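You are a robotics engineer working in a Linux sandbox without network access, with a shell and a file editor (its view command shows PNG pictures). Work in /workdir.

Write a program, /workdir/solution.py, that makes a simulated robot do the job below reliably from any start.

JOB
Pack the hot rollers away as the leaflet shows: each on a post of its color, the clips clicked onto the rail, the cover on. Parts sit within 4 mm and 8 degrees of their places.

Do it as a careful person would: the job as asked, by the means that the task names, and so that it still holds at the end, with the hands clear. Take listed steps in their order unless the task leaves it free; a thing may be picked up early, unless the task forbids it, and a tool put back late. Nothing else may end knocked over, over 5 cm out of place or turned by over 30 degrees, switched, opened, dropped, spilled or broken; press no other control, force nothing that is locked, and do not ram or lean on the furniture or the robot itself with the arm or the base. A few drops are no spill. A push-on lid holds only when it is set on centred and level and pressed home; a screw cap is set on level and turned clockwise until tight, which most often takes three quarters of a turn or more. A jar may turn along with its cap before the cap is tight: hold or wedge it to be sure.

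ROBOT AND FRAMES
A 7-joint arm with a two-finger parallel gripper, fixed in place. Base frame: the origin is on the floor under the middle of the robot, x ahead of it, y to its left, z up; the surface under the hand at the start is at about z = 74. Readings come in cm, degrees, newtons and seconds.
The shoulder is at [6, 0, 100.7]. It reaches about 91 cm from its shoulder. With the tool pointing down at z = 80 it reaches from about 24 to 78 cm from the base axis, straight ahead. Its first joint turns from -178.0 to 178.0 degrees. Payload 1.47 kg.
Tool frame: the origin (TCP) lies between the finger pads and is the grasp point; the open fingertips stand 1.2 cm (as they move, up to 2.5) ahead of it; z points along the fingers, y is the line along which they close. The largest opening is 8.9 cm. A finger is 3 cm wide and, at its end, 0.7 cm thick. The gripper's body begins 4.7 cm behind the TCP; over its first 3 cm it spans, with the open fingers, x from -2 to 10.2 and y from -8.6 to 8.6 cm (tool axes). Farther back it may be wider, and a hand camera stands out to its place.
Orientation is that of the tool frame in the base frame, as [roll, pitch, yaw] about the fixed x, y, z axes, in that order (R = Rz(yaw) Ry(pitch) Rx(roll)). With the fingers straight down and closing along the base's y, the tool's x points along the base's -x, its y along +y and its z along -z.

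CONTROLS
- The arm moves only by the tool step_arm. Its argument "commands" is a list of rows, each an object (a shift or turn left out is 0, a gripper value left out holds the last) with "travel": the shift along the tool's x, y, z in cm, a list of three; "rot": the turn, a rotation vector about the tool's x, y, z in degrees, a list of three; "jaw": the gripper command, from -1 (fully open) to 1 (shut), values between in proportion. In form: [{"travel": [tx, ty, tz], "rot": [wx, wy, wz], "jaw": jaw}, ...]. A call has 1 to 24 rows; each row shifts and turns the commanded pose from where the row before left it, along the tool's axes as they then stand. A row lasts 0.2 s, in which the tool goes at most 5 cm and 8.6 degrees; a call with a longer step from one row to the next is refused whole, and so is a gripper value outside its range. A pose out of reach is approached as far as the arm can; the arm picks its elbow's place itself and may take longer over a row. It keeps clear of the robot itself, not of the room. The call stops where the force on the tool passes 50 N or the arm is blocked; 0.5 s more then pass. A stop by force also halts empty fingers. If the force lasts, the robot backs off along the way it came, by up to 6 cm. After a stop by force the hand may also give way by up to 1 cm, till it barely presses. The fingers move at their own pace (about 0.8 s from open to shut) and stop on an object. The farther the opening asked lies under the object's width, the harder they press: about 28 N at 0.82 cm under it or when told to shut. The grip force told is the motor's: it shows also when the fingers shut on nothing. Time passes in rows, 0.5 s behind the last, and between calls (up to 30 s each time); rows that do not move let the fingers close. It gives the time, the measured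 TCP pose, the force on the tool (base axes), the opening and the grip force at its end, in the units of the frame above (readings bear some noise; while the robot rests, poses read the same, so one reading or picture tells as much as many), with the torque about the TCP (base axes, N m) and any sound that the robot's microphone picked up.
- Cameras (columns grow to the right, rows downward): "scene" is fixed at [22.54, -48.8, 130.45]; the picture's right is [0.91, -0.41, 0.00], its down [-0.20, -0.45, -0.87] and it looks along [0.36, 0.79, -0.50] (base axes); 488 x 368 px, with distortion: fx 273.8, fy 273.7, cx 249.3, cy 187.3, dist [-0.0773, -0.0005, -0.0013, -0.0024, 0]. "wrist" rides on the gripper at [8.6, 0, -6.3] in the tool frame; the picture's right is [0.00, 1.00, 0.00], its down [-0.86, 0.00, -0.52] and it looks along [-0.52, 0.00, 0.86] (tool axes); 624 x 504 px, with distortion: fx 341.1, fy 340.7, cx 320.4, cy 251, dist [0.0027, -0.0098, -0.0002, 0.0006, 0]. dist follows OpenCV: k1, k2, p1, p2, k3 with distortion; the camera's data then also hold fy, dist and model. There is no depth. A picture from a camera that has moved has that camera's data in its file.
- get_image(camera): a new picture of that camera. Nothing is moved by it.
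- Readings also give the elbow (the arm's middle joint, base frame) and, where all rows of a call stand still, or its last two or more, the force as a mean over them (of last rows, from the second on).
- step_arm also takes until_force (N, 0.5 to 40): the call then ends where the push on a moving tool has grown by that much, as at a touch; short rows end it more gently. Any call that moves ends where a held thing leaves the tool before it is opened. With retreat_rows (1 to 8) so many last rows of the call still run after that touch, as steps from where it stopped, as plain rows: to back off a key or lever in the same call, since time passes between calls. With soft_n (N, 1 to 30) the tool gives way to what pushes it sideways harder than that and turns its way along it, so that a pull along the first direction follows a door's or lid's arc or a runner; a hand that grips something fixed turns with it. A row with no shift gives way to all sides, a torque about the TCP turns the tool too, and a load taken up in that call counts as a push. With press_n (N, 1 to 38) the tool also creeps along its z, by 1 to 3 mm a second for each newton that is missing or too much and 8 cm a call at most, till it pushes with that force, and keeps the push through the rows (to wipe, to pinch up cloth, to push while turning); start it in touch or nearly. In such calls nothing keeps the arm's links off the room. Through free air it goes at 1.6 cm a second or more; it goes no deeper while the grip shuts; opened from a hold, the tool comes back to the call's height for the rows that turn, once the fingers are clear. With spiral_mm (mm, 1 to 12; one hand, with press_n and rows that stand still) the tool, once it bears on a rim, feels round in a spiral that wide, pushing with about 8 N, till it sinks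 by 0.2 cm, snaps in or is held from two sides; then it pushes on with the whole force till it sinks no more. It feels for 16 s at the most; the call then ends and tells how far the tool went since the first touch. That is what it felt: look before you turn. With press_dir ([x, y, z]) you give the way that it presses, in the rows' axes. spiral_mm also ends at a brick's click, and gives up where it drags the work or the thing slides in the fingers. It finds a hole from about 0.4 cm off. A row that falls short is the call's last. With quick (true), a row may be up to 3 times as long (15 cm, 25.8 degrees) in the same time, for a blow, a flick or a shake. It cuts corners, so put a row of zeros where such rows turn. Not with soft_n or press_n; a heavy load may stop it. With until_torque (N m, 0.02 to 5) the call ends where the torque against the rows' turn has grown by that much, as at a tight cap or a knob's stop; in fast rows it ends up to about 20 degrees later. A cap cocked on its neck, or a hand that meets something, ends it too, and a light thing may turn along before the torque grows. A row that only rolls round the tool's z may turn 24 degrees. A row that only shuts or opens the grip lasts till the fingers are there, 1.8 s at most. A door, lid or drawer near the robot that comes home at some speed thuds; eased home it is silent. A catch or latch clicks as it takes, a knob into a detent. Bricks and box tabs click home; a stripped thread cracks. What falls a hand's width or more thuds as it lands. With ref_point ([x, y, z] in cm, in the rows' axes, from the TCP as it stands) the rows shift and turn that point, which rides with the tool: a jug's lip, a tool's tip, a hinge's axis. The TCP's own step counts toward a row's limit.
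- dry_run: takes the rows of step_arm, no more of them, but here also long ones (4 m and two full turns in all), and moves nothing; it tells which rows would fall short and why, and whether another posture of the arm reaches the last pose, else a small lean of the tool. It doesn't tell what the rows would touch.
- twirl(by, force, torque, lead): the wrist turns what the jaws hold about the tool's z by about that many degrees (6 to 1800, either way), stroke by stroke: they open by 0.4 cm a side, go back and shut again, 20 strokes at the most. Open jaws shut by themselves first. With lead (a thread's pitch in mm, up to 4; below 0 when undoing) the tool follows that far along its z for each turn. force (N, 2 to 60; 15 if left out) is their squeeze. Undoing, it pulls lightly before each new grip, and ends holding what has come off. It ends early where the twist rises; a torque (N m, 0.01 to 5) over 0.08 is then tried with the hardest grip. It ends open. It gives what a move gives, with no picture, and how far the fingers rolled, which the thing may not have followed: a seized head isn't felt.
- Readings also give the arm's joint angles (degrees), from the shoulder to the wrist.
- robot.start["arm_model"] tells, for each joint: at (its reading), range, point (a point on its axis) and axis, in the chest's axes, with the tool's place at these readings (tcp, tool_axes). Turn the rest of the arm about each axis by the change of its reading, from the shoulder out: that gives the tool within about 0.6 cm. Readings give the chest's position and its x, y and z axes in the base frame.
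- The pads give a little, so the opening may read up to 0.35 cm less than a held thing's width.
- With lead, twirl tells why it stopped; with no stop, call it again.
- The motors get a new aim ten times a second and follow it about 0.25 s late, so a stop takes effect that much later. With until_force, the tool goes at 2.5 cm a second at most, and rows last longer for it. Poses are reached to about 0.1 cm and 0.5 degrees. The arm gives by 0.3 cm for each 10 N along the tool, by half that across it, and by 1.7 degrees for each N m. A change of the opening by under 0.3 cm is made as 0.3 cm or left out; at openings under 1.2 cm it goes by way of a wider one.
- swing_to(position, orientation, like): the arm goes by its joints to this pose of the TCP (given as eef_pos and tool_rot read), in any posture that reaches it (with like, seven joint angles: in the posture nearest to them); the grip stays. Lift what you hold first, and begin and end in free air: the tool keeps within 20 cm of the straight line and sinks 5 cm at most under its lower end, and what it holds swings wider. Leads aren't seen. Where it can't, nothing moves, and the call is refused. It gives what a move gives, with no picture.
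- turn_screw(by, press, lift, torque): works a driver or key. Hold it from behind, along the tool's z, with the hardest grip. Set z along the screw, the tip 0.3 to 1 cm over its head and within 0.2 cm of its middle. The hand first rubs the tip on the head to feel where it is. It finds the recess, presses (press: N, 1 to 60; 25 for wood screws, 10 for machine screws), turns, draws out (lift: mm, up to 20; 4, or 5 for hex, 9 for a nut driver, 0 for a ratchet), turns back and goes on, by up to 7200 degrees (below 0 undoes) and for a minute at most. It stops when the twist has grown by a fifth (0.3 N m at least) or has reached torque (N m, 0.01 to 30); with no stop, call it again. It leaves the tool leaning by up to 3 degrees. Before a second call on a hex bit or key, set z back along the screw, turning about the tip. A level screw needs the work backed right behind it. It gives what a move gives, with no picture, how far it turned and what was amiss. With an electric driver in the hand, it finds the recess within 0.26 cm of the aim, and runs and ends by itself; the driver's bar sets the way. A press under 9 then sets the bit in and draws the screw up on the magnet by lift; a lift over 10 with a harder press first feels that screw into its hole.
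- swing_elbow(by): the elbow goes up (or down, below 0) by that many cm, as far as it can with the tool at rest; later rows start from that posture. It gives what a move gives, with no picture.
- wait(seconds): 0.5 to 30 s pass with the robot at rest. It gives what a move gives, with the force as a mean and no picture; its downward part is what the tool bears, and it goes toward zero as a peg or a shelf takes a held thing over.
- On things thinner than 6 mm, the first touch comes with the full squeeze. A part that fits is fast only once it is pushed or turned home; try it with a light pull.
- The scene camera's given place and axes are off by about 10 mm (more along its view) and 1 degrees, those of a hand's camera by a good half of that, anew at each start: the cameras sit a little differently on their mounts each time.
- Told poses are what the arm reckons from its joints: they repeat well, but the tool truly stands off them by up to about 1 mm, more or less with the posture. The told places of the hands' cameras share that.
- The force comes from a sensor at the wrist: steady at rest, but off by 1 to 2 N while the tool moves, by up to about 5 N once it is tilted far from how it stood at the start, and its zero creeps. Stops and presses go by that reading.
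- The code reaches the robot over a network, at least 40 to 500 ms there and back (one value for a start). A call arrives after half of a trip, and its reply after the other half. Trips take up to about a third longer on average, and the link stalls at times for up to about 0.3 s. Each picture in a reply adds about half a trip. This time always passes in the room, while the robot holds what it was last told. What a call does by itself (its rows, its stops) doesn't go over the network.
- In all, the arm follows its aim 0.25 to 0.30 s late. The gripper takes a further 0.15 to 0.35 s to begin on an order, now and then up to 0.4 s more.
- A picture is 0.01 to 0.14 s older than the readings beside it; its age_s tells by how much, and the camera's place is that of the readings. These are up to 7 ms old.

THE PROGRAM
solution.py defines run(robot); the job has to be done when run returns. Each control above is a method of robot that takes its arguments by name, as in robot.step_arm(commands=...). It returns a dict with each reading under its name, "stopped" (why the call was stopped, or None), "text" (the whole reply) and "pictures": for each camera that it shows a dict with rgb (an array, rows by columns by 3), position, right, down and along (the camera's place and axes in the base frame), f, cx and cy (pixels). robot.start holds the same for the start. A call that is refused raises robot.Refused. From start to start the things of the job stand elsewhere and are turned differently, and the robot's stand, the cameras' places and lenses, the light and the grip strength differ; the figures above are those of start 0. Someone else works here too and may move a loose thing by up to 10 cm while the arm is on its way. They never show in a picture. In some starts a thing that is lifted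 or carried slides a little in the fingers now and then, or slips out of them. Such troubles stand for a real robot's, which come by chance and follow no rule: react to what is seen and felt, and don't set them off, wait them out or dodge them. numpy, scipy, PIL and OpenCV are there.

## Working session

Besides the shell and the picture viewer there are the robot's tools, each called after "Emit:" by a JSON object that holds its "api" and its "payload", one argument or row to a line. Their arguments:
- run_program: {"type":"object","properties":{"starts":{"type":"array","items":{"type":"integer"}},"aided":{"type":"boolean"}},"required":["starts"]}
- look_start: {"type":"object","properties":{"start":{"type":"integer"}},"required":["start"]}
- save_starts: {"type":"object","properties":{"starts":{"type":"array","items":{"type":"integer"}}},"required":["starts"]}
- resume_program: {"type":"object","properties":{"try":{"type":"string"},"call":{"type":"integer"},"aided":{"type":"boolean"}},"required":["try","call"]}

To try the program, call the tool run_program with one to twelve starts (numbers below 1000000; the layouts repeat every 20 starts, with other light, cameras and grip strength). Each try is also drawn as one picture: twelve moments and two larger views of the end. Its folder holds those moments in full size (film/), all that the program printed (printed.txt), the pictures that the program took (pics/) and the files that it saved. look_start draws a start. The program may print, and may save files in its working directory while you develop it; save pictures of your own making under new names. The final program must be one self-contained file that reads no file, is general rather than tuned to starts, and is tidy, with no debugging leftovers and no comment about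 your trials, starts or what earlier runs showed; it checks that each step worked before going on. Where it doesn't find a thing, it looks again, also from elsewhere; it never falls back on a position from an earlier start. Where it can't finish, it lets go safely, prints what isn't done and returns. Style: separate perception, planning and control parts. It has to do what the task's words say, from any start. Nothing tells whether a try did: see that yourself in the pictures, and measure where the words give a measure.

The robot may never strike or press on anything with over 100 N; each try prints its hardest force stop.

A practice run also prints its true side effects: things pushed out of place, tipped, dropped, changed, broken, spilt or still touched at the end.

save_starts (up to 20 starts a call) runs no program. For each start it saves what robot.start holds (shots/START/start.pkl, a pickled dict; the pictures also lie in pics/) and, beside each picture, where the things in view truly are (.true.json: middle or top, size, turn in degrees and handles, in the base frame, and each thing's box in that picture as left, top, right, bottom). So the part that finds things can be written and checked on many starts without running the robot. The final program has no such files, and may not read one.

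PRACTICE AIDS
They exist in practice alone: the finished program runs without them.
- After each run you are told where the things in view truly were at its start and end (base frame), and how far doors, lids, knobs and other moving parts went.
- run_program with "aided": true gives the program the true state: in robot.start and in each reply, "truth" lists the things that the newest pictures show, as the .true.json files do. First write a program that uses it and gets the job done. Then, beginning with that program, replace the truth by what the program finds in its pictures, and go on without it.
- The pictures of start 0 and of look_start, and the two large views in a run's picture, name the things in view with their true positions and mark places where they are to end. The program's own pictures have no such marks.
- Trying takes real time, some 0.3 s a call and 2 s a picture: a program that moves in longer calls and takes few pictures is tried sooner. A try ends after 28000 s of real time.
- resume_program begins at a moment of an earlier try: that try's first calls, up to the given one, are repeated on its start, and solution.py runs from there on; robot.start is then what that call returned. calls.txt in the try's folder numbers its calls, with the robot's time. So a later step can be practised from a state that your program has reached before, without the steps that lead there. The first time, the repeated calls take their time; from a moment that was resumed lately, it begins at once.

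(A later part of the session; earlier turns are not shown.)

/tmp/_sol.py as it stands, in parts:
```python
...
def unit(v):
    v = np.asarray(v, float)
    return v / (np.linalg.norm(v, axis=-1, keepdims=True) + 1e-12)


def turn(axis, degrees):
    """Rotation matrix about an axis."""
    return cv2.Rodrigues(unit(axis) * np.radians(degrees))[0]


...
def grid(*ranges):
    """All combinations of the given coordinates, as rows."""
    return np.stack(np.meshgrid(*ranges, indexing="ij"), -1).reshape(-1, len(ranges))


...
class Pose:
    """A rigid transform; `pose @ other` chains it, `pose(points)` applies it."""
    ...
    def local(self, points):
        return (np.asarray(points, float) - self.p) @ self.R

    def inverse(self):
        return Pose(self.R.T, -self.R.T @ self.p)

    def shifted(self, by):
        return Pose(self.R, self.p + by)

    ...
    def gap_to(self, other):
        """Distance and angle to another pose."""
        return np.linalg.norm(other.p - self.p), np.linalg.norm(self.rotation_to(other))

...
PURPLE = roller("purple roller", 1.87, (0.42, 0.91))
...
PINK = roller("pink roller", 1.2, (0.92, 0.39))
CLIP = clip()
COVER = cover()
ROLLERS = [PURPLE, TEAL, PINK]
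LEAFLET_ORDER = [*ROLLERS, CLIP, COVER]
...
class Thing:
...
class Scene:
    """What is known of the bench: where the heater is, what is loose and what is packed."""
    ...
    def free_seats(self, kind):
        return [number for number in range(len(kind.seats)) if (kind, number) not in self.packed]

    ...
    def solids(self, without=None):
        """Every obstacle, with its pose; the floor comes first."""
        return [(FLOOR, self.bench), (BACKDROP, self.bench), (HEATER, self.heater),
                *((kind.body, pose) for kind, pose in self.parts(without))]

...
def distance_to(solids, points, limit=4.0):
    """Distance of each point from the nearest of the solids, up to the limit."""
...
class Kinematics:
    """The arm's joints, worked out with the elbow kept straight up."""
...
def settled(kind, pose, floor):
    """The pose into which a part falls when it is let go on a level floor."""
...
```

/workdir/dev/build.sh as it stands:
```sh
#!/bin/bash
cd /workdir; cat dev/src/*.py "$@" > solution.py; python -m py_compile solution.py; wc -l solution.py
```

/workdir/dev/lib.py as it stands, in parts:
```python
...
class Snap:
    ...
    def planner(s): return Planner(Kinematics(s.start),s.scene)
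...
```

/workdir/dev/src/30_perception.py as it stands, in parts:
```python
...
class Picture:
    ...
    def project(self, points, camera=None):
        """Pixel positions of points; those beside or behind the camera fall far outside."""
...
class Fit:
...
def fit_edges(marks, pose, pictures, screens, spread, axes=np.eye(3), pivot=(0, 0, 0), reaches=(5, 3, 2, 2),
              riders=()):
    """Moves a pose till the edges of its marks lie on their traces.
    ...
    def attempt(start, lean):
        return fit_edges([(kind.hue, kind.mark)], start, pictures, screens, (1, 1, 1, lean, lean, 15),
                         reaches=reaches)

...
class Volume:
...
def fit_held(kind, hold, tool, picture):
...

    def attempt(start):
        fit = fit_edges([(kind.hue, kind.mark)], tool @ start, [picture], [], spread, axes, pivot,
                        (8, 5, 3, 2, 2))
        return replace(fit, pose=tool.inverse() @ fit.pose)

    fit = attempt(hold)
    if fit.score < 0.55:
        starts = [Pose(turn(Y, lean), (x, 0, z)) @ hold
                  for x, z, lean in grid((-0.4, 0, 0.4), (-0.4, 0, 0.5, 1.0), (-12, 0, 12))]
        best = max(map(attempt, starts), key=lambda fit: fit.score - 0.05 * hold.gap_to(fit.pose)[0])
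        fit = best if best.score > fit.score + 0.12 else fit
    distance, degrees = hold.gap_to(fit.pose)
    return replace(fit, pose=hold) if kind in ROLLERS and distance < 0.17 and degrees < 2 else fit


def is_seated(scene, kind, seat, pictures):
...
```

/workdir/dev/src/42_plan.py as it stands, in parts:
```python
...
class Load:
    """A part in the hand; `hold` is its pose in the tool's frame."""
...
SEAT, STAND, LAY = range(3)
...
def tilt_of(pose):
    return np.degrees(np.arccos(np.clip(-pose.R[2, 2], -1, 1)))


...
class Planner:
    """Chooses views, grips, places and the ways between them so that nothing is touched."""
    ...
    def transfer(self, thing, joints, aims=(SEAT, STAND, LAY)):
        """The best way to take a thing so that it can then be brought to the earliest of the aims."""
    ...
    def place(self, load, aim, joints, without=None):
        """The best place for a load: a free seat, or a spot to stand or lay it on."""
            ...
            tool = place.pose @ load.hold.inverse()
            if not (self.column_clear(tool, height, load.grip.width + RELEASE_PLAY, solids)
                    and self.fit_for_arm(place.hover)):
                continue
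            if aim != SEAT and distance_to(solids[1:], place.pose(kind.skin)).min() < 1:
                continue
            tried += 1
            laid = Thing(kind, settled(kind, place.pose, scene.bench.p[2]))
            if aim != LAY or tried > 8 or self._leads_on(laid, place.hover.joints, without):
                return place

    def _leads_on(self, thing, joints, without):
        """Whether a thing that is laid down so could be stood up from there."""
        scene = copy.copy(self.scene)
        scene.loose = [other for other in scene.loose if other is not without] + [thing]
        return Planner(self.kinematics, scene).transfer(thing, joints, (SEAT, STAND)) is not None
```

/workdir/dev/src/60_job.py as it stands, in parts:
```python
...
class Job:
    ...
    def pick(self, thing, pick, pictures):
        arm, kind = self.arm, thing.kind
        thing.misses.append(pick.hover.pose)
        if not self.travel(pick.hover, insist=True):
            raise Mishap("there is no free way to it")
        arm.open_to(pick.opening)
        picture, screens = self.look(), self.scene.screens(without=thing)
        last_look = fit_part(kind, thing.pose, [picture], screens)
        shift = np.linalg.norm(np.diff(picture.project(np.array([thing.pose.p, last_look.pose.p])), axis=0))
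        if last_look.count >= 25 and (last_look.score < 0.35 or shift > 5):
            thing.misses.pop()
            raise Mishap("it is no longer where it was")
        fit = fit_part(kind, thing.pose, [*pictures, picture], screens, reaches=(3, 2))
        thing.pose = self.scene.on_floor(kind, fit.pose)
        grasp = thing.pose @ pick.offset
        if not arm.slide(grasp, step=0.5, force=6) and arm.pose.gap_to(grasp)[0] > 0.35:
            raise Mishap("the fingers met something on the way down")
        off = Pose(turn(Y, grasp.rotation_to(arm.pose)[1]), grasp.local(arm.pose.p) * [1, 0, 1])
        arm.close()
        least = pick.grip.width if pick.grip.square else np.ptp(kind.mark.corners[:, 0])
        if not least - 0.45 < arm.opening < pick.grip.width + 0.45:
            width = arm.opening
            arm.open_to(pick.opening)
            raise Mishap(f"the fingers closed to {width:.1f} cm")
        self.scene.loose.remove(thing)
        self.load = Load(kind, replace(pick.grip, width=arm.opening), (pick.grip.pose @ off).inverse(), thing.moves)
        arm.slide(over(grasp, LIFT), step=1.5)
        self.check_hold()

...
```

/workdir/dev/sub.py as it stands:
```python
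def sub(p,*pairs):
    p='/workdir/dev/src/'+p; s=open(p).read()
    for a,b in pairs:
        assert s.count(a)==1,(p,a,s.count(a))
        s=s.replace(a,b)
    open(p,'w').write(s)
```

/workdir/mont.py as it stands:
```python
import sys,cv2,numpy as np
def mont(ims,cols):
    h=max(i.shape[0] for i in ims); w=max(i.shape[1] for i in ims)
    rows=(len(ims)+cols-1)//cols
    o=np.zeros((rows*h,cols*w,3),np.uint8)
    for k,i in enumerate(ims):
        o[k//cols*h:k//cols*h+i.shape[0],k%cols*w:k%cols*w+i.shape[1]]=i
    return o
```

View /tmp/ph.png

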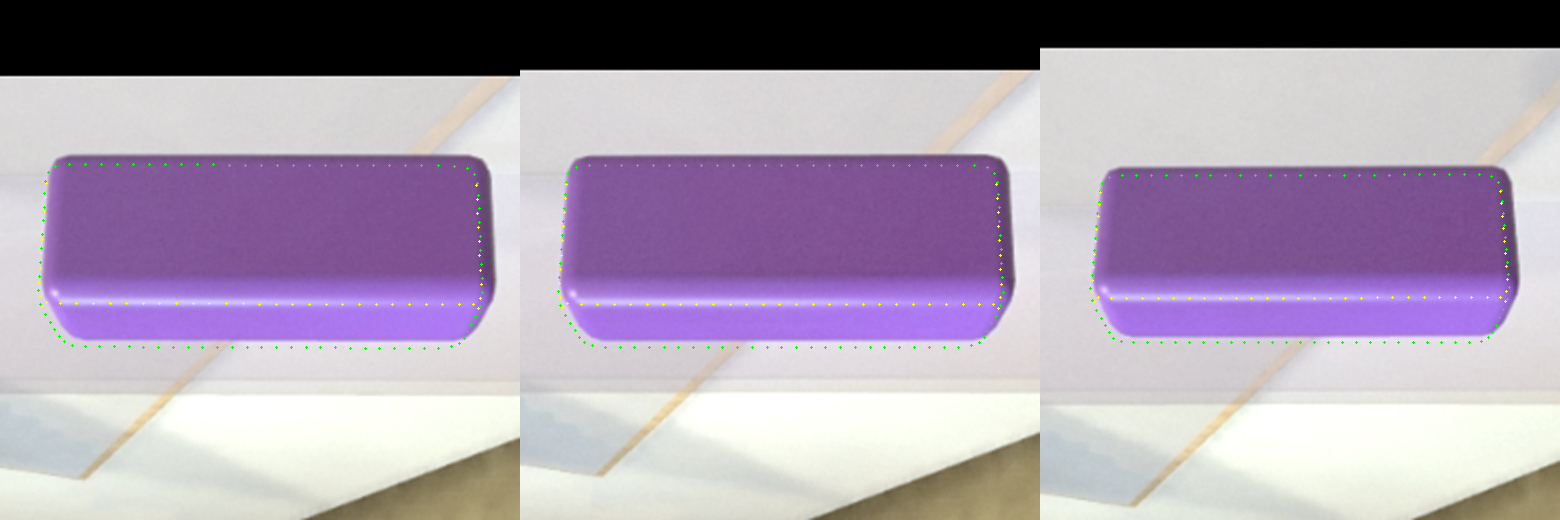

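```bash
cd /workdir; python3 - <<'E'
exec(open('dev/sub.py').read())
sub('60_job.py',
("""        shift = np.linalg.norm(np.diff(picture.project(np.array([thing.pose.p, last_look.pose.p])), axis=0))
        if last_look.count >= 25 and (last_look.score < 0.35 or shift > 5):
""","""        shift = np.linalg.norm(np.cross(last_look.pose.p - thing.pose.p, unit(thing.pose.p - picture.camera.p)))
        if last_look.count >= 25 and (last_look.score < 0.35 or shift > 0.35):
"""))
sub('30_perception.py',
("""    def attempt(start):
        fit = fit_edges([(kind.hue, kind.mark)], tool @ start, [picture], [], spread, axes, pivot,
                        (8, 5, 3, 2, 2))
        return replace(fit, pose=tool.inverse() @ fit.pose)

    fit = attempt(hold)
    if fit.score < 0.55:
        starts = [Pose(turn(Y, lean), (x, 0, z)) @ hold
                  for x, z, lean in grid((-0.4, 0, 0.4), (-0.4, 0, 0.5, 1.0), (-12, 0, 12))]
        best = max(map(attempt, starts), key=lambda fit: fit.score - 0.05 * hold.gap_to(fit.pose)[0])
        fit = best if best.score > fit.score + 0.12 else fit
""","""    def attempt(start):
        fit = fit_edges([(kind.hue, kind.mark)], tool @ start, [picture], [], spread, axes, pivot,
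                        (8, 5, 3, 2, 2))
        return replace(fit, pose=tool.inverse() @ fit.pose)

    fit = attempt(hold)
    if fit.score < 0.55:
        if kind is COVER:
            starts = [hold.shifted(hold.R @ (0, 0, drop)) for drop in np.arange(-1, 0.45, 0.1)]
        else:
            starts = [Pose(turn(Y, lean), (x, 0, z)) @ hold
                      for x, z, lean in grid((-0.4, 0, 0.4), (-0.4, 0, 0.5, 1.0), (-12, 0, 12))]
        best = max(map(attempt, starts), key=lambda fit: fit.score - 0.05 * hold.gap_to(fit.pose)[0])
        fit = best if best.score > fit.score + 0.12 else fit
"""))
sub('42_plan.py',
("""            if aim != LAY or tried > 8 or self._leads_on(laid, place.hover.joints, without):
                return place

    def _leads_on(self, thing, joints, without):
        \"\"\"Whether a thing that is laid down so could be stood up from there.\"\"\"
        scene = copy.copy(self.scene)
        scene.loose = [other for other in scene.loose if other is not without] + [thing]
        return Planner(self.kinematics, scene).transfer(thing, joints, (SEAT, STAND)) is not None
""","""            if aim == SEAT or tried > 8 or self._leads_on(laid, range(aim), place.hover.joints, without):
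                return place

    def _leads_on(self, thing, aims, joints, without):
        \"\"\"Whether a thing that is set down so could be brought from there to one of the aims.\"\"\"
        scene = copy.copy(self.scene)
        scene.loose = [other for other in scene.loose if other is not without] + [thing]
        return Planner(self.kinematics, scene).transfer(thing, joints, aims) is not None
"""))
E
cat dev/t_held.py | head -30; cat > dev/t_cov.py <<'E'
exec(open('/workdir/dev/lib.py').read())
seen=set()
for d in sorted(glob.glob('/workdir/runs/01[1234]_start*'))[::-1]+sorted(glob.glob('/workdir/runs/0(09|10)_start*')):
    run=os.path.basename(d); lay=int(run.split('start')[1])%20
    if lay in seen: continue
    fs=sorted(glob.glob(d+'/d/r*plan*'))
    if not fs: continue
    s=Snap(run,os.path.basename(fs[0])[:4]); sc=s.scene
    cov=[t for t in sc.loose if t.kind is COVER]
    if not cov: continue
    seen.add(lay)
    sc.loose=cov; sc.packed={(k,n):k.seats[n] for k in LEAFLET_ORDER[:-1] for n in range(len(k.seats))}
    pl=s.planner(); out=[]; t0=time.time()
    for _ in range(3):
        t=sc.loose[0]; r=pl.transfer(t,s.joints)
        if not r: out.append(None); break
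        p=pl.place(Load(COVER,r[0].grip,r[0].grip.pose.inverse()),r[1],r[0].hover.joints,t)
        out.append((r[1],r[0].grip.width,round(tilt_of(r[0].hover.pose)),sc.bench.local(p.pose.p).round(0).tolist()))
        if r[1]==SEAT: break
        sc.loose=[Thing(COVER,p.pose)]
    print(lay,run,sc.bench.local(cov[0].pose.p).round(1),out,'%.1fs'%(time.time()-t0))
E
python3 dev/t_cov.py
```

```text
exec(open('/workdir/dev/lib.py').read())
for run in sys.argv[1:]:
    fs=sorted(glob.glob('/workdir/runs/%s/d/r*'%run)); prev=None; off=0
    for f in fs:
        tag=f.split('_')[-1][:-4]; r=os.path.basename(f)[:4]
        if tag=='held':
            s=Snap(run,r); k=KINDS[s.d['kind']]; first=prev=='pick'
            if first: hold=Pose(*s.d['hold'])
            p=s.pics[0]; ft=fit_held(k,hold,s.tool,p)
            c=[t for t in p.truth if t['name']==NAMES[k.name]]
            def e(h):
                w=s.tool@h; q=w((0,0,-3.65)) if k is COVER else w.p; t=min(c,key=lambda t:np.linalg.norm(q-t['centre']))
                return '%s %2.0f/%d'%(s.tool.R.T@(q-t['centre']),angle(w.R[:,2],Z),t['tilt'])
            if first or ft.pose.gap_to(hold)[0]>.1: print(r,k.name[:5],'F' if first else ' ','prior',e(hold),' fit',e(ft.pose),'%.2f'%ft.score,'moved',ft.pose.p-hold.p,(hold.R@hold.rotation_to(ft.pose)).round(1))
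            hold=ft.pose
        prev=tag
14 014_start54 [-31.2  -8.6   8.6] [(1, 6.8, 50, [30.0, -10.0, 9.0]), (0, 1.5, 0, [0.0, 0.0, 12.0])] 0.4s
11 014_start51 [-28.   -6.    8.6] [(0, 1.5, 10, [0.0, 0.0, 12.0])] 0.1s
9 014_start49 [-29.1  -2.7   8.6] [(0, 1.5, 0, [0.0, 0.0, 12.0])] 0.0s
7 014_start47 [-28.5  -8.6   8.6] [(0, 1.5, 0, [-0.0, 0.0, 12.0])] 0.1s
5 014_start45 [-30.1  -4.8   8.6] [(0, 1.5, 0, [-0.0, 0.0, 12.0])] 0.0s
3 014_start43 [-24.6 -12.    8.6] [(0, 1.5, 30, [-0.0, 0.0, 12.0])] 0.1s
1 014_start41 [-32.7  -1.6   8.6] [(0, 1.5, 30, [-0.0, 0.0, 12.0])] 0.1s
0 014_start40 [-31.   -6.8   8.6] [(0, 1.5, 20, [0.0, 0.0, 12.0])] 0.1s
13 013_start33 [-30.1  -3.9   8.6] [(1, 1.5, 55, [30.0, -10.0, 9.0]), (0, 1.5, 0, [0.0, 0.0, 12.0])] 0.3s
4 013_start24 [-30.6  -8.9   8.6] [(0, 1.5, 1, [0.0, 0.0, 12.0])] 0.0s
8 012_start28 [-27.1  -7.6   8.6] [(1, 6.8, 30, [30.0, -10.0, 9.0]), (0, 1.5, 0, [0.0, 0.0, 12.0])] 0.3s
6 012_start26 [-30.2  -1.4   8.7] [(0, 1.5, 1, [0.0, 0.0, 12.0])] 0.1s
19 011_start19 [-25.5 -11.    8.6] [(0, 1.5, 40, [0.0, 0.0, 12.0])] 0.2s
12 011_start12 [-27.9  -4.    8.6] [(1, 6.8, 40, [30.0, -10.0, 9.0]), (0, 1.5, 0, [0.0, 0.0, 12.0])] 0.3s
```

```bash
cd /workdir; ls shots | wc -l; cat > dev/t_mc.py <<'E'
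exec(open('/workdir/dev/lib.py').read())
rng=np.random.RandomState(int(sys.argv[1])); N=int(sys.argv[2])
snaps=[Snap(r,'r003') for r in ('014_start54','014_start51','014_start49','014_start47','014_start41','014_start40','013_start33','012_start28','011_start19','011_start12')]
for s in snaps: s.pics=[]; s.bench=s.scene.bench; print(s.bench.p.round(), round(np.degrees(np.arctan2(s.bench.R[1,0],s.bench.R[0,0]))))
for it in range(N):
    s=snaps[rng.randint(len(snaps))]; sc=Scene(s.bench); sc.surveyed=True; pl=Planner(Kinematics(s.start),sc)
    kind=[CLIP,CLIP,CLIP,PURPLE,PINK,COVER][rng.randint(6)]
    for k in LEAFLET_ORDER[:LEAFLET_ORDER.index(kind)]:
        for n in range(len(k.seats)): sc.packed[k,n]=k.seats[n]
    for n in rng.permutation(len(kind.seats))[1:]: sc.packed[kind,n]=kind.seats[n]
    while True:
        xy=(rng.uniform(-36,-23),rng.uniform(-13,0)) if kind is COVER else (rng.uniform(-18,52),rng.uniform(-23,18))
        R=kind.rests[0][0] if kind is COVER or kind in ROLLERS and rng.rand()<.5 else kind.rests[1][rng.randint(len(kind.rests[1]))]
        if kind is CLIP and rng.rand()<.1: R=turn(X,180)
        R=turn(Z,rng.uniform(0,360))@R
        on=abs(xy[0])<38.8 and xy[1]>-20
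        pose=sc.bench@Pose(R,(*xy,(0 if on else -0.9)-(kind.body.corners@R[2]).min()))
        if distance_to(sc.solids(),pose(kind.skin)).min()>-0.05 and distance_to(sc.solids()[1:],pose(kind.skin)).min()>.3: break
    sc.loose=[Thing(kind,pose)]; out=[]; t0=time.time()
    for _ in range(5):
        t=sc.loose[0]; r=pl.transfer(t,s.joints)
        if not r: out.append(None); break
        p=pl.place(Load(kind,r[0].grip,r[0].grip.pose.inverse()),r[1],r[0].hover.joints,t)
        out.append(r[1])
        if r[1]==SEAT: break
        sc.loose=[Thing(kind,settled(kind,p.pose,sc.bench.p[2]))]
    if out[-1]!=SEAT or len(out)>3 or time.time()-t0>8: print(kind.name,sc.bench.p[:2].round(),np.round(xy,1),'reach %.0f'%np.linalg.norm(pose.p[:2]-[6,0]),R[2].round(),'yaw',np.round(R[:2,2],2),out,sc.free_seats(kind),'%.1fs'%(time.time()-t0),flush=True)
print('done')
E
python3 - <<'E'
import re,glob,numpy as np,pickle,json
exec(open('/workdir/dev/lib.py').read())
P=[];seen=set()
for d in sorted(glob.glob('/workdir/runs/01[1234]_start*')):
    run=os.path.basename(d); lay=int(run.split('start')[1])%20
    fs=sorted(glob.glob(d+'/d/r*plan*'))
    if lay in seen or not fs: continue
    seen.add(lay); d=pickle.load(open(fs[0],'rb')); b=Pose(*d['bench'])
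    for k,p in d['loose']:
        if k!='cover': P.append([*b.local(p[1])[:2],np.linalg.norm(p[1][:2]-[6,0])])
P=np.array(P); print(len(seen),np.percentile(P,[0,2,10,50,90,98,100],axis=0))
E
dev/build.sh dev/dbg.py; (OMP_NUM_THREADS=1 nice -n 19 python3 dev/t_mc.py 1 500 > /tmp/mc1.txt 2>&1 &)
```

```text
20
14 [[-18.43 -22.31  29.32]
 [ -8.81 -21.56  31.18]
 [  2.69 -19.    36.02]
 [ 25.25  -7.39  52.58]
 [ 37.13  11.28  68.12]
 [ 40.48  16.38  77.35]
 [ 44.75  16.75  82.3 ]]
1984 solution.py
```

Emit:
{"api": "run_program", "payload": {
  "starts": [42,67,50,52,74,55,56,44],
  "aided": true
}}

```text
start 42: the program ran to its end; ended at 1230 s after 699 calls; force stops 0; side effects: none; picture: runs/015_start42/film.png
truly, at the start (base frame, cm): large purple roller middle [54.0, -56.3, 78.0], turned 165.0 degrees; large purple roller middle [50.6, -48.3, 78.0], turned -96.0 degrees; medium teal roller middle [37.4, -41.9, 78.0], turned -132.0 degrees; medium teal roller middle [45.2, -40.7, 78.0], turned -86.0 degrees; small pink roller middle [25.1, -48.6, 78.0], turned 69.0 degrees; small pink roller middle [30.2, -30.9, 78.0], turned -110.0 degrees; small pink roller middle [57.9, -44.7, 78.0], turned -102.0 degrees; clear cover middle [44.3, 14.9, 79.8], turned 180.0 degrees; claw clip middle [28.7, -15.7, 75.8], turned 32.0 degrees; claw clip middle [26.6, -59.2, 75.3], turned -91.0 degrees; claw clip middle [31.6, -55.4, 75.8], turned -152.0 degrees; claw clip middle [47.1, -56.2, 75.8], turned -45.0 degrees; claw clip middle [32.1, -47.0, 75.8], turned 154.0 degrees; claw clip middle [24.7, -33.9, 75.8], turned 145.0 degrees; claw clip middle [27.3, -22.1, 75.8], turned 94.0 degrees
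truly, at the end (base frame, cm): large purple roller middle [49.0, -11.6, 81.6], turned 21.0 degrees; large purple roller middle [49.0, -17.7, 81.6], turned -77.0 degrees; medium teal roller middle [43.7, -26.4, 81.6], turned -115.0 degrees; medium teal roller middle [49.0, -26.4, 81.6], turned -69.0 degrees; small pink roller middle [43.4, -11.1, 81.6], turned 107.0 degrees; small pink roller middle [43.4, -21.2, 81.6], turned -95.0 degrees; small pink roller middle [43.3, -16.3, 81.6], turned -40.0 degrees; clear cover middle [44.1, -19.1, 83.4], turned 90.0 degrees; claw clip middle [38.4, -19.0, 80.7], turned 90.0 degrees; claw clip middle [38.4, -13.4, 80.7], turned -90.0 degrees; claw clip middle [38.4, -10.6, 80.7], turned -90.0 degrees; claw clip middle [38.4, -27.4, 80.7], turned -89.0 degrees; claw clip middle [38.4, -21.8, 80.7], turned -89.0 degrees; claw clip middle [38.4, -24.6, 80.7], turned -90.0 degrees; claw clip middle [38.4, -16.2, 80.7], turned -90.0 degrees; roller heater middle [44.0, -19.0, 79.1], turned -90.0 degrees
purple roller: the fingers met something on the way down; looking again
purple roller: it has slipped out; looking again
The rollers and clips are packed and the cover is on.

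start 67: the program ran to its end; ended at 1077 s after 580 calls; force stops 0; side effects: none; picture: runs/015_start67/film.png
truly, at the start (base frame, cm): large purple roller middle [50.4, 29.2, 78.0], turned -62.0 degrees; large purple roller middle [41.2, 24.6, 78.0], turned 50.0 degrees; medium teal roller middle [51.9, 9.2, 78.0], turned -69.0 degrees; medium teal roller middle [38.4, 10.0, 78.0], turned 6.0 degrees; small pink roller middle [65.8, 17.3, 77.1], turned 72.0 degrees; small pink roller middle [63.6, 21.4, 78.0], turned 155.0 degrees; small pink roller middle [67.9, 26.7, 78.0], turned 162.0 degrees; clear cover middle [7.6, 56.6, 79.8], turned 62.0 degrees; claw clip middle [32.9, 16.9, 75.8], turned 91.0 degrees; claw clip middle [54.5, 15.5, 75.8], turned -33.0 degrees; claw clip middle [44.8, 21.4, 75.8], turned -24.0 degrees; claw clip middle [26.4, 24.5, 75.8], turned -90.0 degrees; claw clip middle [65.3, 34.5, 75.8], turned -35.0 degrees; claw clip middle [18.8, 36.1, 75.8], turned -64.0 degrees; claw clip middle [46.6, 26.4, 75.8], turned 35.0 degrees; roller heater middle [33.9, 42.4, 79.1], turned -45.0 degrees
truly, at the end (base frame, cm): large purple roller middle [36.6, 46.8, 81.6], turned -35.0 degrees; large purple roller middle [32.2, 51.2, 81.6], turned 81.0 degrees; medium teal roller middle [42.7, 40.7, 81.6], turned -38.0 degrees; medium teal roller middle [38.9, 37.0, 81.6], turned 37.0 degrees; small pink roller middle [28.0, 47.6, 81.6], turned 120.0 degrees; small pink roller middle [31.5, 44.1, 81.6], turned -161.0 degrees; small pink roller middle [35.0, 40.5, 81.6], turned -172.0 degrees; clear cover middle [33.9, 42.6, 83.4], turned -45.0 degrees; claw clip middle [26.0, 42.4, 80.7], turned -45.0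 degrees; claw clip middle [24.0, 44.4, 80.7], turned -45.0 degrees; claw clip middle [35.9, 32.5, 80.7], turned -44.0 degrees; claw clip middle [28.0, 40.5, 80.7], turned 135.0 degrees; claw clip middle [32.0, 36.5, 80.7], turned -45.0 degrees; claw clip middle [30.0, 38.5, 80.7], turned 135.0 degrees; claw clip middle [33.9, 34.5, 80.7], turned 135.0 degrees; roller heater middle [33.9, 42.4, 79.1], turned -45.0 degrees
truly, parts that move: red mailer left inner wall turns from 90 (shut) to 0 (open) degrees: 0 at the start, 0 to 0 on the way, 0 at the end
The rollers and clips are packed and the cover is on.

start 50: the program ran to its end; ended at 1097 s after 581 calls; force stops 0; side effects: none; picture: runs/015_start50/film.png
truly, at the start (base frame, cm): large purple roller middle [35.3, 24.7, 78.0], turned 134.0 degrees; large purple roller middle [30.8, 50.6, 78.0], turned -21.0 degrees; medium teal roller middle [27.0, 30.1, 78.0], turned -56.0 degrees; medium teal roller middle [10.1, 52.4, 78.0], turned -115.0 degrees; small pink roller middle [37.1, 47.7, 78.0], turned -46.0 degrees; small pink roller middle [16.2, 39.1, 78.0], turned -140.0 degrees; small pink roller middle [54.5, 49.7, 78.0], turned 42.0 degrees; clear cover middle [-3.2, 76.3, 79.8], turned 47.0 degrees; claw clip middle [38.2, 40.4, 75.8], turned 179.0 degrees; claw clip middle [24.2, 43.2, 75.8], turned 143.0 degrees; claw clip middle [50.0, 47.0, 75.8], turned -65.0 degrees; claw clip middle [41.0, 33.9, 75.8], turned -162.0 degrees; claw clip middle [36.8, 32.3, 75.8], turned 4.0 degrees; claw clip middle [45.5, 36.6, 75.8], turned -61.0 degrees; claw clip middle [38.2, 53.5, 75.8], turned -99.0 degrees; roller heater middle [19.8, 63.6, 79.1], turned -45.0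 degrees
truly, at the end (base frame, cm): large purple roller middle [18.1, 72.3, 81.6], turned 73.0 degrees; large purple roller middle [22.5, 68.0, 81.6], turned -10.0 degrees; medium teal roller middle [24.7, 58.1, 81.6], turned -36.0 degrees; medium teal roller middle [28.6, 61.9, 81.6], turned -128.0 degrees; small pink roller middle [17.4, 65.2, 81.6], turned -18.0 degrees; small pink roller middle [21.0, 61.7, 81.6], turned -140.0 degrees; small pink roller middle [13.8, 68.7, 81.6], turned 75.0 degrees; clear cover middle [19.8, 63.7, 83.4], turned 135.0 degrees; claw clip middle [15.8, 59.7, 80.7], turned 135.0 degrees; claw clip middle [21.8, 53.7, 80.7], turned 135.0 degrees; claw clip middle [17.8, 57.7, 80.7], turned 135.0 degrees; claw clip middle [9.9, 65.6, 80.7], turned -45.0 degrees; claw clip middle [11.9, 63.6, 80.7], turned -44.0 degrees; claw clip middle [13.8, 61.7, 80.7], turned -45.0 degrees; claw clip middle [19.8, 55.7, 80.7], turned 135.0 degrees; roller heater middle [19.8, 63.6, 79.1], turned -45.0 degrees
truly, parts that move: red mailer left inner wall turns from 90 (shut) to 0 (open) degrees: 0 at the start, 0 to 0 on the way, 0 at the end
The rollers and clips are packed and the cover is on.

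start 52: the program ran to its end; ended at 1343 s after 717 calls; force stops 1, the hardest at 50 N; side effects: none; picture: runs/015_start52/film.png
truly, at the start (base frame, cm): large purple roller middle [48.8, 26.5, 78.0], turned -171.0 degrees; large purple roller middle [61.7, 8.8, 78.0], turned -110.0 degrees; medium teal roller middle [34.2, 38.8, 78.0], turned 179.0 degrees; medium teal roller middle [68.2, 14.8, 78.0], turned 111.0 degrees; small pink roller middle [54.9, 10.4, 78.0], turned 107.0 degrees; small pink roller middle [45.9, 12.3, 78.0], turned 155.0 degrees; small pink roller middle [47.3, 5.6, 77.1], turned -2.0 degrees; clear cover middle [50.0, 74.0, 79.8], turned -33.0 degrees; claw clip middle [35.3, 26.8, 75.8], turned 174.0 degrees; claw clip middle [39.2, 11.1, 75.8], turned -11.0 degrees; claw clip middle [48.9, 20.5, 75.8], turned 166.0 degrees; claw clip middle [31.8, 21.5, 74.9], turned 164.0 degrees; claw clip middle [35.3, 33.1, 75.8], turned 1.0 degrees; claw clip middle [32.9, 11.8, 75.3], turned 176.0 degrees; claw clip middle [52.7, 16.3, 75.8], turned -37.0 degrees; roller heater middle [54.0, 46.0, 79.1], turned -90.0 degrees
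truly, at the end (base frame, cm): large purple roller middle [59.1, 53.4, 81.6], turned -167.0 degrees; large purple roller middle [59.0, 47.3, 81.6], turned 159.0 degrees; medium teal roller middle [53.7, 38.6, 81.6], turned 165.0 degrees; medium teal roller middle [59.0, 38.5, 81.6], turned 126.0 degrees; small pink roller middle [53.5, 48.8, 81.6], turned 140.0 degrees; small pink roller middle [53.4, 53.8, 81.6], turned 178.0 degrees; small pink roller middle [53.5, 43.8, 81.6], turned 28.0 degrees; clear cover middle [54.1, 45.9, 83.4], turned 90.0 degrees; claw clip middle [48.4, 40.4, 80.7], turned -89.0 degrees; claw clip middle [48.4, 51.6, 80.7], turned -90.0 degrees; claw clip middle [48.4, 46.0, 80.7], turned 91.0 degrees; claw clip middle [48.4, 43.2, 80.7], turned 91.0 degrees; claw clip middle [48.4, 37.6, 80.7], turned 91.0 degrees; claw clip middle [48.4, 54.4, 80.7], turned -89.0 degrees; claw clip middle [48.4, 48.8, 80.7], turned -90.0 degrees; roller heater middle [54.0, 46.0, 79.1], turned -90.0 degrees
truly, parts that move: red mailer left inner wall turns from 90 (shut) to 0 (open) degrees: 0 at the start, 0 to 0 on the way, 0 at the end
pink roller: it has slipped out; looking again
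The rollers and clips are packed and the cover is on.

start 74: the program ran to its end; ended at 1260 s after 655 calls; force stops 0; side effects: none; picture: runs/015_start74/film.png
truly, at the start (base frame, cm): large purple roller middle [65.3, 9.9, 78.0], turned -179.0 degrees; large purple roller middle [59.3, 11.4, 78.0], turned 46.0 degrees; medium teal roller middle [42.5, 29.3, 78.0], turned -41.0 degrees; medium teal roller middle [38.7, 43.4, 78.0], turned -179.0 degrees; small pink roller middle [54.4, 20.9, 78.0], turned 12.0 degrees; small pink roller middle [45.9, 9.2, 78.0], turned -147.0 degrees; small pink roller middle [35.6, 20.3, 78.0], turned 34.0 degrees; clear cover middle [45.4, 77.3, 79.8], turned -49.0 degrees; claw clip middle [41.4, 48.2, 75.8], turned 17.0 degrees; claw clip middle [36.7, 9.8, 75.8], turned -20.0 degrees; claw clip middle [41.4, 54.5, 75.8], turned -162.0 degrees; claw clip middle [52.2, 31.7, 75.8], turned 120.0 degrees; claw clip middle [70.6, 14.0, 75.8], turned -78.0 degrees; claw clip middle [66.0, 17.9, 75.8], turned -63.0 degrees; claw clip middle [39.3, 14.5, 75.8], turned -24.0 degrees; red mailer left inner wall middle [58.3, -32.3, 74.1], turned to 0.0 degrees (shut 90.0, open 0.0)
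truly, at the end (base frame, cm): large purple roller middle [59.0, 47.2, 81.6], turned -43.0 degrees; large purple roller middle [59.0, 53.5, 81.6], turned -33.0 degrees; medium teal roller middle [53.5, 38.6, 81.6], turned -43.0 degrees; medium teal roller middle [58.9, 38.6, 81.6], turned 164.0 degrees; small pink roller middle [53.3, 43.8, 81.6], turned 26.0 degrees; small pink roller middle [53.4, 48.9, 81.6], turned -116.0 degrees; small pink roller middle [53.3, 53.8, 81.6], turned -43.0 degrees; clear cover middle [53.9, 46.0, 83.4], turned -90.0 degrees; claw clip middle [48.4, 40.4, 80.7], turned -90.0 degrees; claw clip middle [48.4, 46.0, 80.7], turned -89.0 degrees; claw clip middle [48.4, 37.6, 80.7], turned 90.0 degrees; claw clip middle [48.4, 48.8, 80.7], turned -89.0 degrees; claw clip middle [48.4, 51.6, 80.7], turned -89.0 degrees; claw clip middle [48.4, 54.4, 80.7], turned -89.0 degrees; claw clip middle [48.4, 43.2, 80.7], turned -89.0 degrees; roller heater middle [54.0, 46.0, 79.1], turned -90.0 degrees
truly, parts that move: red mailer left inner wall turns from 90 (shut) to 0 (open) degrees: 0 at the start, 0 to 0 on the way, 0 at the end
purple roller: the fingers closed to 0.0 cm; looking again
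The rollers and clips are packed and the cover is on.

start 55: the program ran to its end; ended at 1102 s after 581 calls; force stops 0; side effects: none; picture: runs/015_start55/film.png
truly, at the start (base frame, cm): large purple roller middle [40.7, 43.2, 78.0], turned 23.0 degrees; large purple roller middle [59.1, 34.1, 78.0], turned -16.0 degrees; medium teal roller middle [20.9, 36.0, 78.0], turned -124.0 degrees; medium teal roller middle [33.1, 37.1, 78.0], turned 77.0 degrees; small pink roller middle [54.1, 30.3, 78.0], turned -122.0 degrees; small pink roller middle [45.3, 23.0, 78.0], turned -95.0 degrees; small pink roller middle [38.9, 23.8, 78.0], turned 34.0 degrees; clear cover middle [4.6, 74.2, 79.8], turned 130.0 degrees; claw clip middle [19.4, 44.5, 75.8], turned 168.0 degrees; claw clip middle [40.2, 36.3, 75.8], turned -8.0 degrees; claw clip middle [24.1, 31.0, 75.8], turned -129.0 degrees; claw clip middle [50.6, 39.7, 75.8], turned -9.0 degrees; claw clip middle [63.1, 37.6, 75.8], turned -21.0 degrees; claw clip middle [29.3, 26.6, 75.8], turned -138.0 degrees; claw clip middle [35.9, 20.6, 75.8], turned 102.0 degrees; roller heater middle [26.9, 56.6, 79.1], turned -45.0 degrees
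truly, at the end (base frame, cm): large purple roller middle [29.6, 60.9, 81.6], turned 38.0 degrees; large purple roller middle [25.1, 65.4, 81.6], turned 27.0 degrees; medium teal roller middle [35.6, 54.9, 81.6], turned -131.0 degrees; medium teal roller middle [31.8, 51.0, 81.6], turned 80.0 degrees; small pink roller middle [28.0, 54.5, 81.6], turned -91.0 degrees; small pink roller middle [24.5, 58.1, 81.6], turned -49.0 degrees; small pink roller middle [20.9, 61.6, 81.6], turned 81.0 degrees; clear cover middle [27.0, 56.6, 83.4], turned 135.0 degrees; claw clip middle [20.9, 54.6, 80.7], turned 135.0 degrees; claw clip middle [28.9, 46.7, 80.7], turned -45.0 degrees; claw clip middle [17.0, 58.5, 80.7], turned -44.0 degrees; claw clip middle [19.0, 56.6, 80.7], turned 135.0 degrees; claw clip middle [24.9, 50.6, 80.7], turned -45.0 degrees; claw clip middle [22.9, 52.6, 80.7], turned 135.0 degrees; claw clip middle [26.9, 48.6, 80.7], turned -45.0 degrees; roller heater middle [26.9, 56.6, 79.1], turned -45.0 degrees
clip: the fingers closed to 0.0 cm; looking again
The rollers and clips are packed and the cover is on.

start 56: the program ran to its end; ended at 1239 s after 689 calls; force stops 0; side effects: none; picture: runs/015_start56/film.png
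truly, at the start (base frame, cm): large purple roller middle [52.7, 37.7, 78.0], turned 141.0 degrees; large purple roller middle [49.0, 42.5, 78.0], turned 49.0 degrees; medium teal roller middle [75.1, 29.5, 75.4], turned 51.0 degrees; medium teal roller middle [37.3, 23.5, 78.0], turned 5.0 degrees; small pink roller middle [57.3, 22.6, 78.0], turned 16.0 degrees; small pink roller middle [52.7, 30.5, 78.0], turned -175.0 degrees; small pink roller middle [48.4, 12.7, 78.0], turned 50.0 degrees; clear cover middle [7.1, 65.3, 79.8], turned 135.0 degrees; claw clip middle [26.7, 30.1, 75.8], turned 60.0 degrees; claw clip middle [32.8, 25.9, 75.8], turned 167.0 degrees; claw clip middle [21.5, 39.5, 75.8], turned -96.0 degrees; claw clip middle [42.0, 32.7, 75.8], turned 144.0 degrees; claw clip middle [62.9, 38.2, 75.8], turned -149.0 degrees; claw clip middle [56.3, 13.7, 75.1], turned -26.0 degrees; claw clip middle [59.6, 41.4, 75.8], turned -123.0 degrees
truly, at the end (base frame, cm): large purple roller middle [32.3, 58.3, 81.6], turned 169.0 degrees; large purple roller middle [36.6, 53.9, 81.6], turned 63.0 degrees; medium teal roller middle [42.8, 47.8, 81.6], turned 97.0 degrees; medium teal roller middle [38.9, 44.0, 81.6], turned 16.0 degrees; small pink roller middle [31.5, 51.0, 81.6], turned 56.0 degrees; small pink roller middle [35.1, 47.5, 81.6], turned -145.0 degrees; small pink roller middle [28.0, 54.6, 81.6], turned 96.0 degrees; clear cover middle [34.0, 49.4, 83.4], turned 135.0 degrees; claw clip middle [33.9, 41.6, 80.7], turned -45.0 degrees; claw clip middle [30.0, 45.5, 80.7], turned 135.0 degrees; claw clip middle [28.0, 47.5, 80.7], turned -46.0 degrees; claw clip middle [26.0, 49.5, 80.7], turned -45.0 degrees; claw clip middle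 [24.0, 51.5, 80.7], turned -46.0 degrees; claw clip middle [32.0, 43.6, 80.7], turned 135.0 degrees; claw clip middle [35.9, 39.6, 80.7], turned -45.0 degrees; roller heater middle [33.9, 49.5, 79.1], turned -45.0 degrees
truly, parts that move: red mailer left inner wall turns from 90 (shut) to 0 (open) degrees: 0 at the start, 0 to 0 on the way, 0 at the end
purple roller: the fingers closed to 0.0 cm; looking again
The rollers and clips are packed and the cover is on.

start 44: the program ran to its end; ended at 1231 s after 678 calls; force stops 0; side effects: none; picture: runs/015_start44/film.png
truly, at the start (base frame, cm): large purple roller middle [63.7, 47.4, 75.8], turned 94.0 degrees; large purple roller middle [51.1, 44.8, 78.0], turned 175.0 degrees; medium teal roller middle [46.9, 65.9, 78.0], turned 78.0 degrees; medium teal roller middle [35.4, 53.7, 78.0], turned -165.0 degrees; small pink roller middle [50.5, 59.8, 78.0], turned 52.0 degrees; small pink roller middle [42.0, 39.4, 78.0], turned 104.0 degrees; small pink roller middle [33.2, 34.6, 78.0], turned -22.0 degrees; clear cover middle [-11.7, 40.1, 79.8], turned 104.0 degrees; claw clip middle [45.6, 56.8, 75.8], turned 160.0 degrees; claw clip middle [44.4, 33.5, 75.8], turned -3.0 degrees; claw clip middle [20.3, 29.9, 75.8], turned -77.0 degrees; claw clip middle [59.4, 54.8, 75.3], turned -8.0 degrees; claw clip middle [48.0, 37.8, 75.8], turned 21.0 degrees; claw clip middle [41.4, 58.0, 75.8], turned -69.0 degrees; claw clip middle [47.4, 27.8, 75.3], turned -89.0 degrees; roller heater middle [19.0, 49.0, 79.1], turned 0.0 degrees
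truly, at the end (base frame, cm): large purple roller middle [11.6, 54.1, 81.6], turned 70.0 degrees; large purple roller middle [17.9, 54.0, 81.6], turned -157.0 degrees; medium teal roller middle [26.4, 48.6, 81.6], turned 176.0 degrees; medium teal roller middle [26.5, 54.0, 81.6], turned -164.0 degrees; small pink roller middle [11.2, 48.4, 81.6], turned 10.0 degrees; small pink roller middle [16.3, 48.4, 81.6], turned 138.0 degrees; small pink roller middle [21.2, 48.4, 81.6], turned -5.0 degrees; clear cover middle [19.1, 49.1, 83.4], turned 0.0 degrees; claw clip middle [24.6, 43.4, 80.7], turned 1.0 degrees; claw clip middle [21.8, 43.4, 80.7], turned 0.0 degrees; claw clip middle [10.6, 43.4, 80.7], turned 0.0 degrees; claw clip middle [13.4, 43.4, 80.7], turned 0.0 degrees; claw clip middle [19.0, 43.4, 80.7], turned -180.0 degrees; claw clip middle [27.4, 43.4, 80.7], turned 0.0 degrees; claw clip middle [16.2, 43.4, 80.7], turned 0.0 degrees; roller heater middle [19.0, 49.0, 79.1], turned 0.0 degrees
truly, parts that move: red mailer left inner wall turns from 90 (shut) to 0 (open) degrees: 0 at the start, 0 to 0 on the way, 0 at the end
cover: the fingers met something on the way down; looking again
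The rollers and clips are packed and the cover is on.
```

```bash
cd /workdir; grep -m1 -B8 -A3 'stops so far' runs/015_start52/log.txt | grep -v -e locate | cut -c1-170; echo; tail -n +11 /tmp/mc1.txt | cut -c1-150 | head -60; pgrep -fa t_mc; for s in 42 44; do grep -B5 'met something' runs/015_start$s/log.txt | cut -c1-170; done; tail -qn1 runs/015_start*/log.txt
```

```text
[537 1012s]     step_arm  [48.33 51.44 88.58] F [-0.3  0.5 -0.6] w 8.89   
[544 1024s] r101 scan 0.1s loose [0, 0, 0, 1, 1] gone []
[544 1024s] inspect True clip [32.84 11.75 75.34] tilt92 err[ 0.04 -0.05  0.04] T92
[544 1024s] r102 transfer 1.0s ('aim', 2, 'w', np.float64(2.700772736198256), 'lean', 92, 'tilt', 12, 'open', np.float64(4.700772736198256), array([ 29., -35.,   0., 173.
[544 1024s] r103 pick [32.46 11.8  77.18]
[546 1028s]     step_arm  [30.91 11.99 84.51] F [ 0.   0.5 -0.7] w 4.73   
[548 1032s]     step_arm 6 [32.46 11.82 77.14] F [ 0.   0.2 -0.9] w 4.73   
[549 1034s]     step_arm  [32.43 11.84 77.18] F [ 0.   0.4 -0.8] w 2.29 stopped in row 1: {'stops so far': '1, the hardest at 50 N'} 
[550 1035s]     step_arm  [30.91 12.03 84.55] F [ 0.2  0.9 -0.6] w 2.53  {'stops so far': '1, the hardest at 50 N'} 
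[551 1038s]     swing_to  [40.12 18.01 87.53] F [-0.1  0.5 -0.8] w 2.53  {'stops so far': '1, the hardest at 50 N'} 
[552 1039s]     swing_to  [49.66 23.14 85.43] F [-0.5  0.1 -0.7] w 2.53  {'stops so far': '1, the hardest at 50 N'} 

cover [59. 41.] [-35.5  -4.5] reach 91 [0. 0. 1.] yaw [0. 0.] [None] [0] 0.0s
clip [59. 41.] [-16.9   1.3] reach 79 [0. 1. 0.] yaw [-0.76 -0.66] [None] [1] 1.2s
clip [54. 46.] [24.4  8.4] reach 60 [-1.  0.  0.] yaw [-0.74  0.68] [2, 1, 0] [5] 60.5s
clip [54. 46.] [-13.6 -18.4] reach 67 [1. 0. 0.] yaw [-0.78 -0.63] [2, 1, 0] [1] 24.0s
cover [59. 41.] [-30.1  -3.8] reach 87 [0. 0. 1.] yaw [0. 0.] [None] [0] 0.0s
clip [59. 41.] [-17.8   8.4] reach 85 [ 0.  0. -1.] yaw [0. 0.] [2, 1, 0] [4] 9.2s
cover [54. 46.] [-33.1  -4.3] reach 90 [0. 0. 1.] yaw [0. 0.] [None] [0] 0.2s
clip [59. 41.] [-14.4   7.1] reach 82 [1. 0. 0.] yaw [-0.72 -0.7 ] [None] [3] 0.9s
clip [54. 36.] [28.7 -8.9] reach 40 [ 0.  0. -1.] yaw [-0. -0.] [2, 1, 0] [3] 11.3s
cover [54. 46.] [-32.4  -6. ] reach 89 [0. 0. 1.] yaw [0. 0.] [None] [0] 0.1s
clip [54. 36.] [28.6 12.3] reach 61 [1. 0. 0.] yaw [-0.92  0.39] [2, 1, 0] [3] 14.9s
clip [54. 46.] [-16.7   0.5] reach 79 [1. 0. 0.] yaw [-0.81  0.58] [None] [6] 0.9s
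cover [59. 41.] [-30.5  -0.3] reach 89 [0. 0. 1.] yaw [0. 0.] [None] [0] 0.0s
clip [54. 46.] [14.3 -8. ] reach 51 [ 0. -1.  0.] yaw [-1.    0.04] [2, 1, 0] [0] 10.9s
clip [54. 36.] [32.9 12.2] reach 60 [ 0.  0. -1.] yaw [0. 0.] [2, 1, 0] [4] 22.8s
clip [59. 41.] [-15.1  -1.1] reach 76 [-1.  0.  0.] yaw [-0.8 -0.6] [None] [4] 1.4s
cover [59. 41.] [-34.8 -10.1] reach 87 [0. 0. 1.] yaw [0. 0.] [None] [0] 0.0s
clip [54. 46.] [13.7 -8.2] reach 51 [ 0. -1.  0.] yaw [ 0.47 -0.88] [2, 1, 0] [5] 11.6s
cover [59. 41.] [-30.8  -0.7] reach 89 [0. 0. 1.] yaw [0. 0.] [None] [0] 0.0s
clip [54. 46.] [14.9  9.7] reach 66 [-1.  0.  0.] yaw [1.   0.06] [None] [2] 3.2s
clip [19. 49.] [45.6 17.9] reach 89 [-1.  0.  0.] yaw [-0.99 -0.11] [None] [5] 0.5s
cover [54. 46.] [-35.4  -1. ] reach 94 [0. 0. 1.] yaw [0. 0.] [None] [0] 0.1s
done
[72 132s] inspect True purple [ 54.09 -56.3   78.05] tilt0 err[0.09 0.   0.05] T0
[72 132s] r009 transfer 0.3s ('aim', 0, 'w', 3.62, 'lean', 15, 'tilt', 15, 'open', 5.62, array([ -49.,   48.,    0.,   64.,   -4.,   53., -167.]))
[72 132s] r010 pick [ 53.92 -55.99  81.02]
[74 137s]     step_arm  [ 53.89 -55.99  88.54] F [ 0.3 -0.1  0. ] w 5.59   
[76 140s]     step_arm 6 [ 53.94 -55.98  83.01] F [ 0.2 -0.3  0.2] w 5.59 stopped in row 14  
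[76 140s] LET GO <run_path>.Mishap: the fingers met something on the way down
[644 1170s] inspect True cover [-11.67  40.06  79.85] tilt0 err[ 0.03 -0.04  0.05] T0
[644 1170s] r138 transfer 0.1s ('aim', 0, 'w', 1.5, 'lean', 0, 'tilt', 0, 'open', 3.5, array([114.,  -3.,   0., 128.,   0.,  55.,  10.]))
[644 1170s] r139 pick [-11.66  40.06  85.05]
[646 1175s]     step_arm  [-11.66  40.1   92.49] F [0.5 0.1 0.3] w 3.48   
[648 1178s]     step_arm 6 [-11.68  40.05  89.01] F [0.4 0.4 0.5] w 3.48  {'out of reach, approached as far as the arm can': "row 8 (row 8: the arm would meet the robot's
[648 1178s] LET GO <run_path>.Mishap: the fingers met something on the way down
[699 1229s] end: pictures 187 real 1217s cpu 116s 375 MB
[678 1231s] end: pictures 179 real 1240s cpu 122s 381 MB
[581 1097s] end: pictures 153 real 1105s cpu 105s 381 MB
[717 1342s] end: pictures 189 real 1350s cpu 136s 373 MB
[581 1102s] end: pictures 151 real 1127s cpu 110s 372 MB
[689 1239s] end: pictures 182 real 1202s cpu 113s 372 MB
[580 1077s] end: pictures 152 real 1060s cpu 88s 374 MB
[655 1259s] end: pictures 168 real 1263s cpu 106s 374 MB
```

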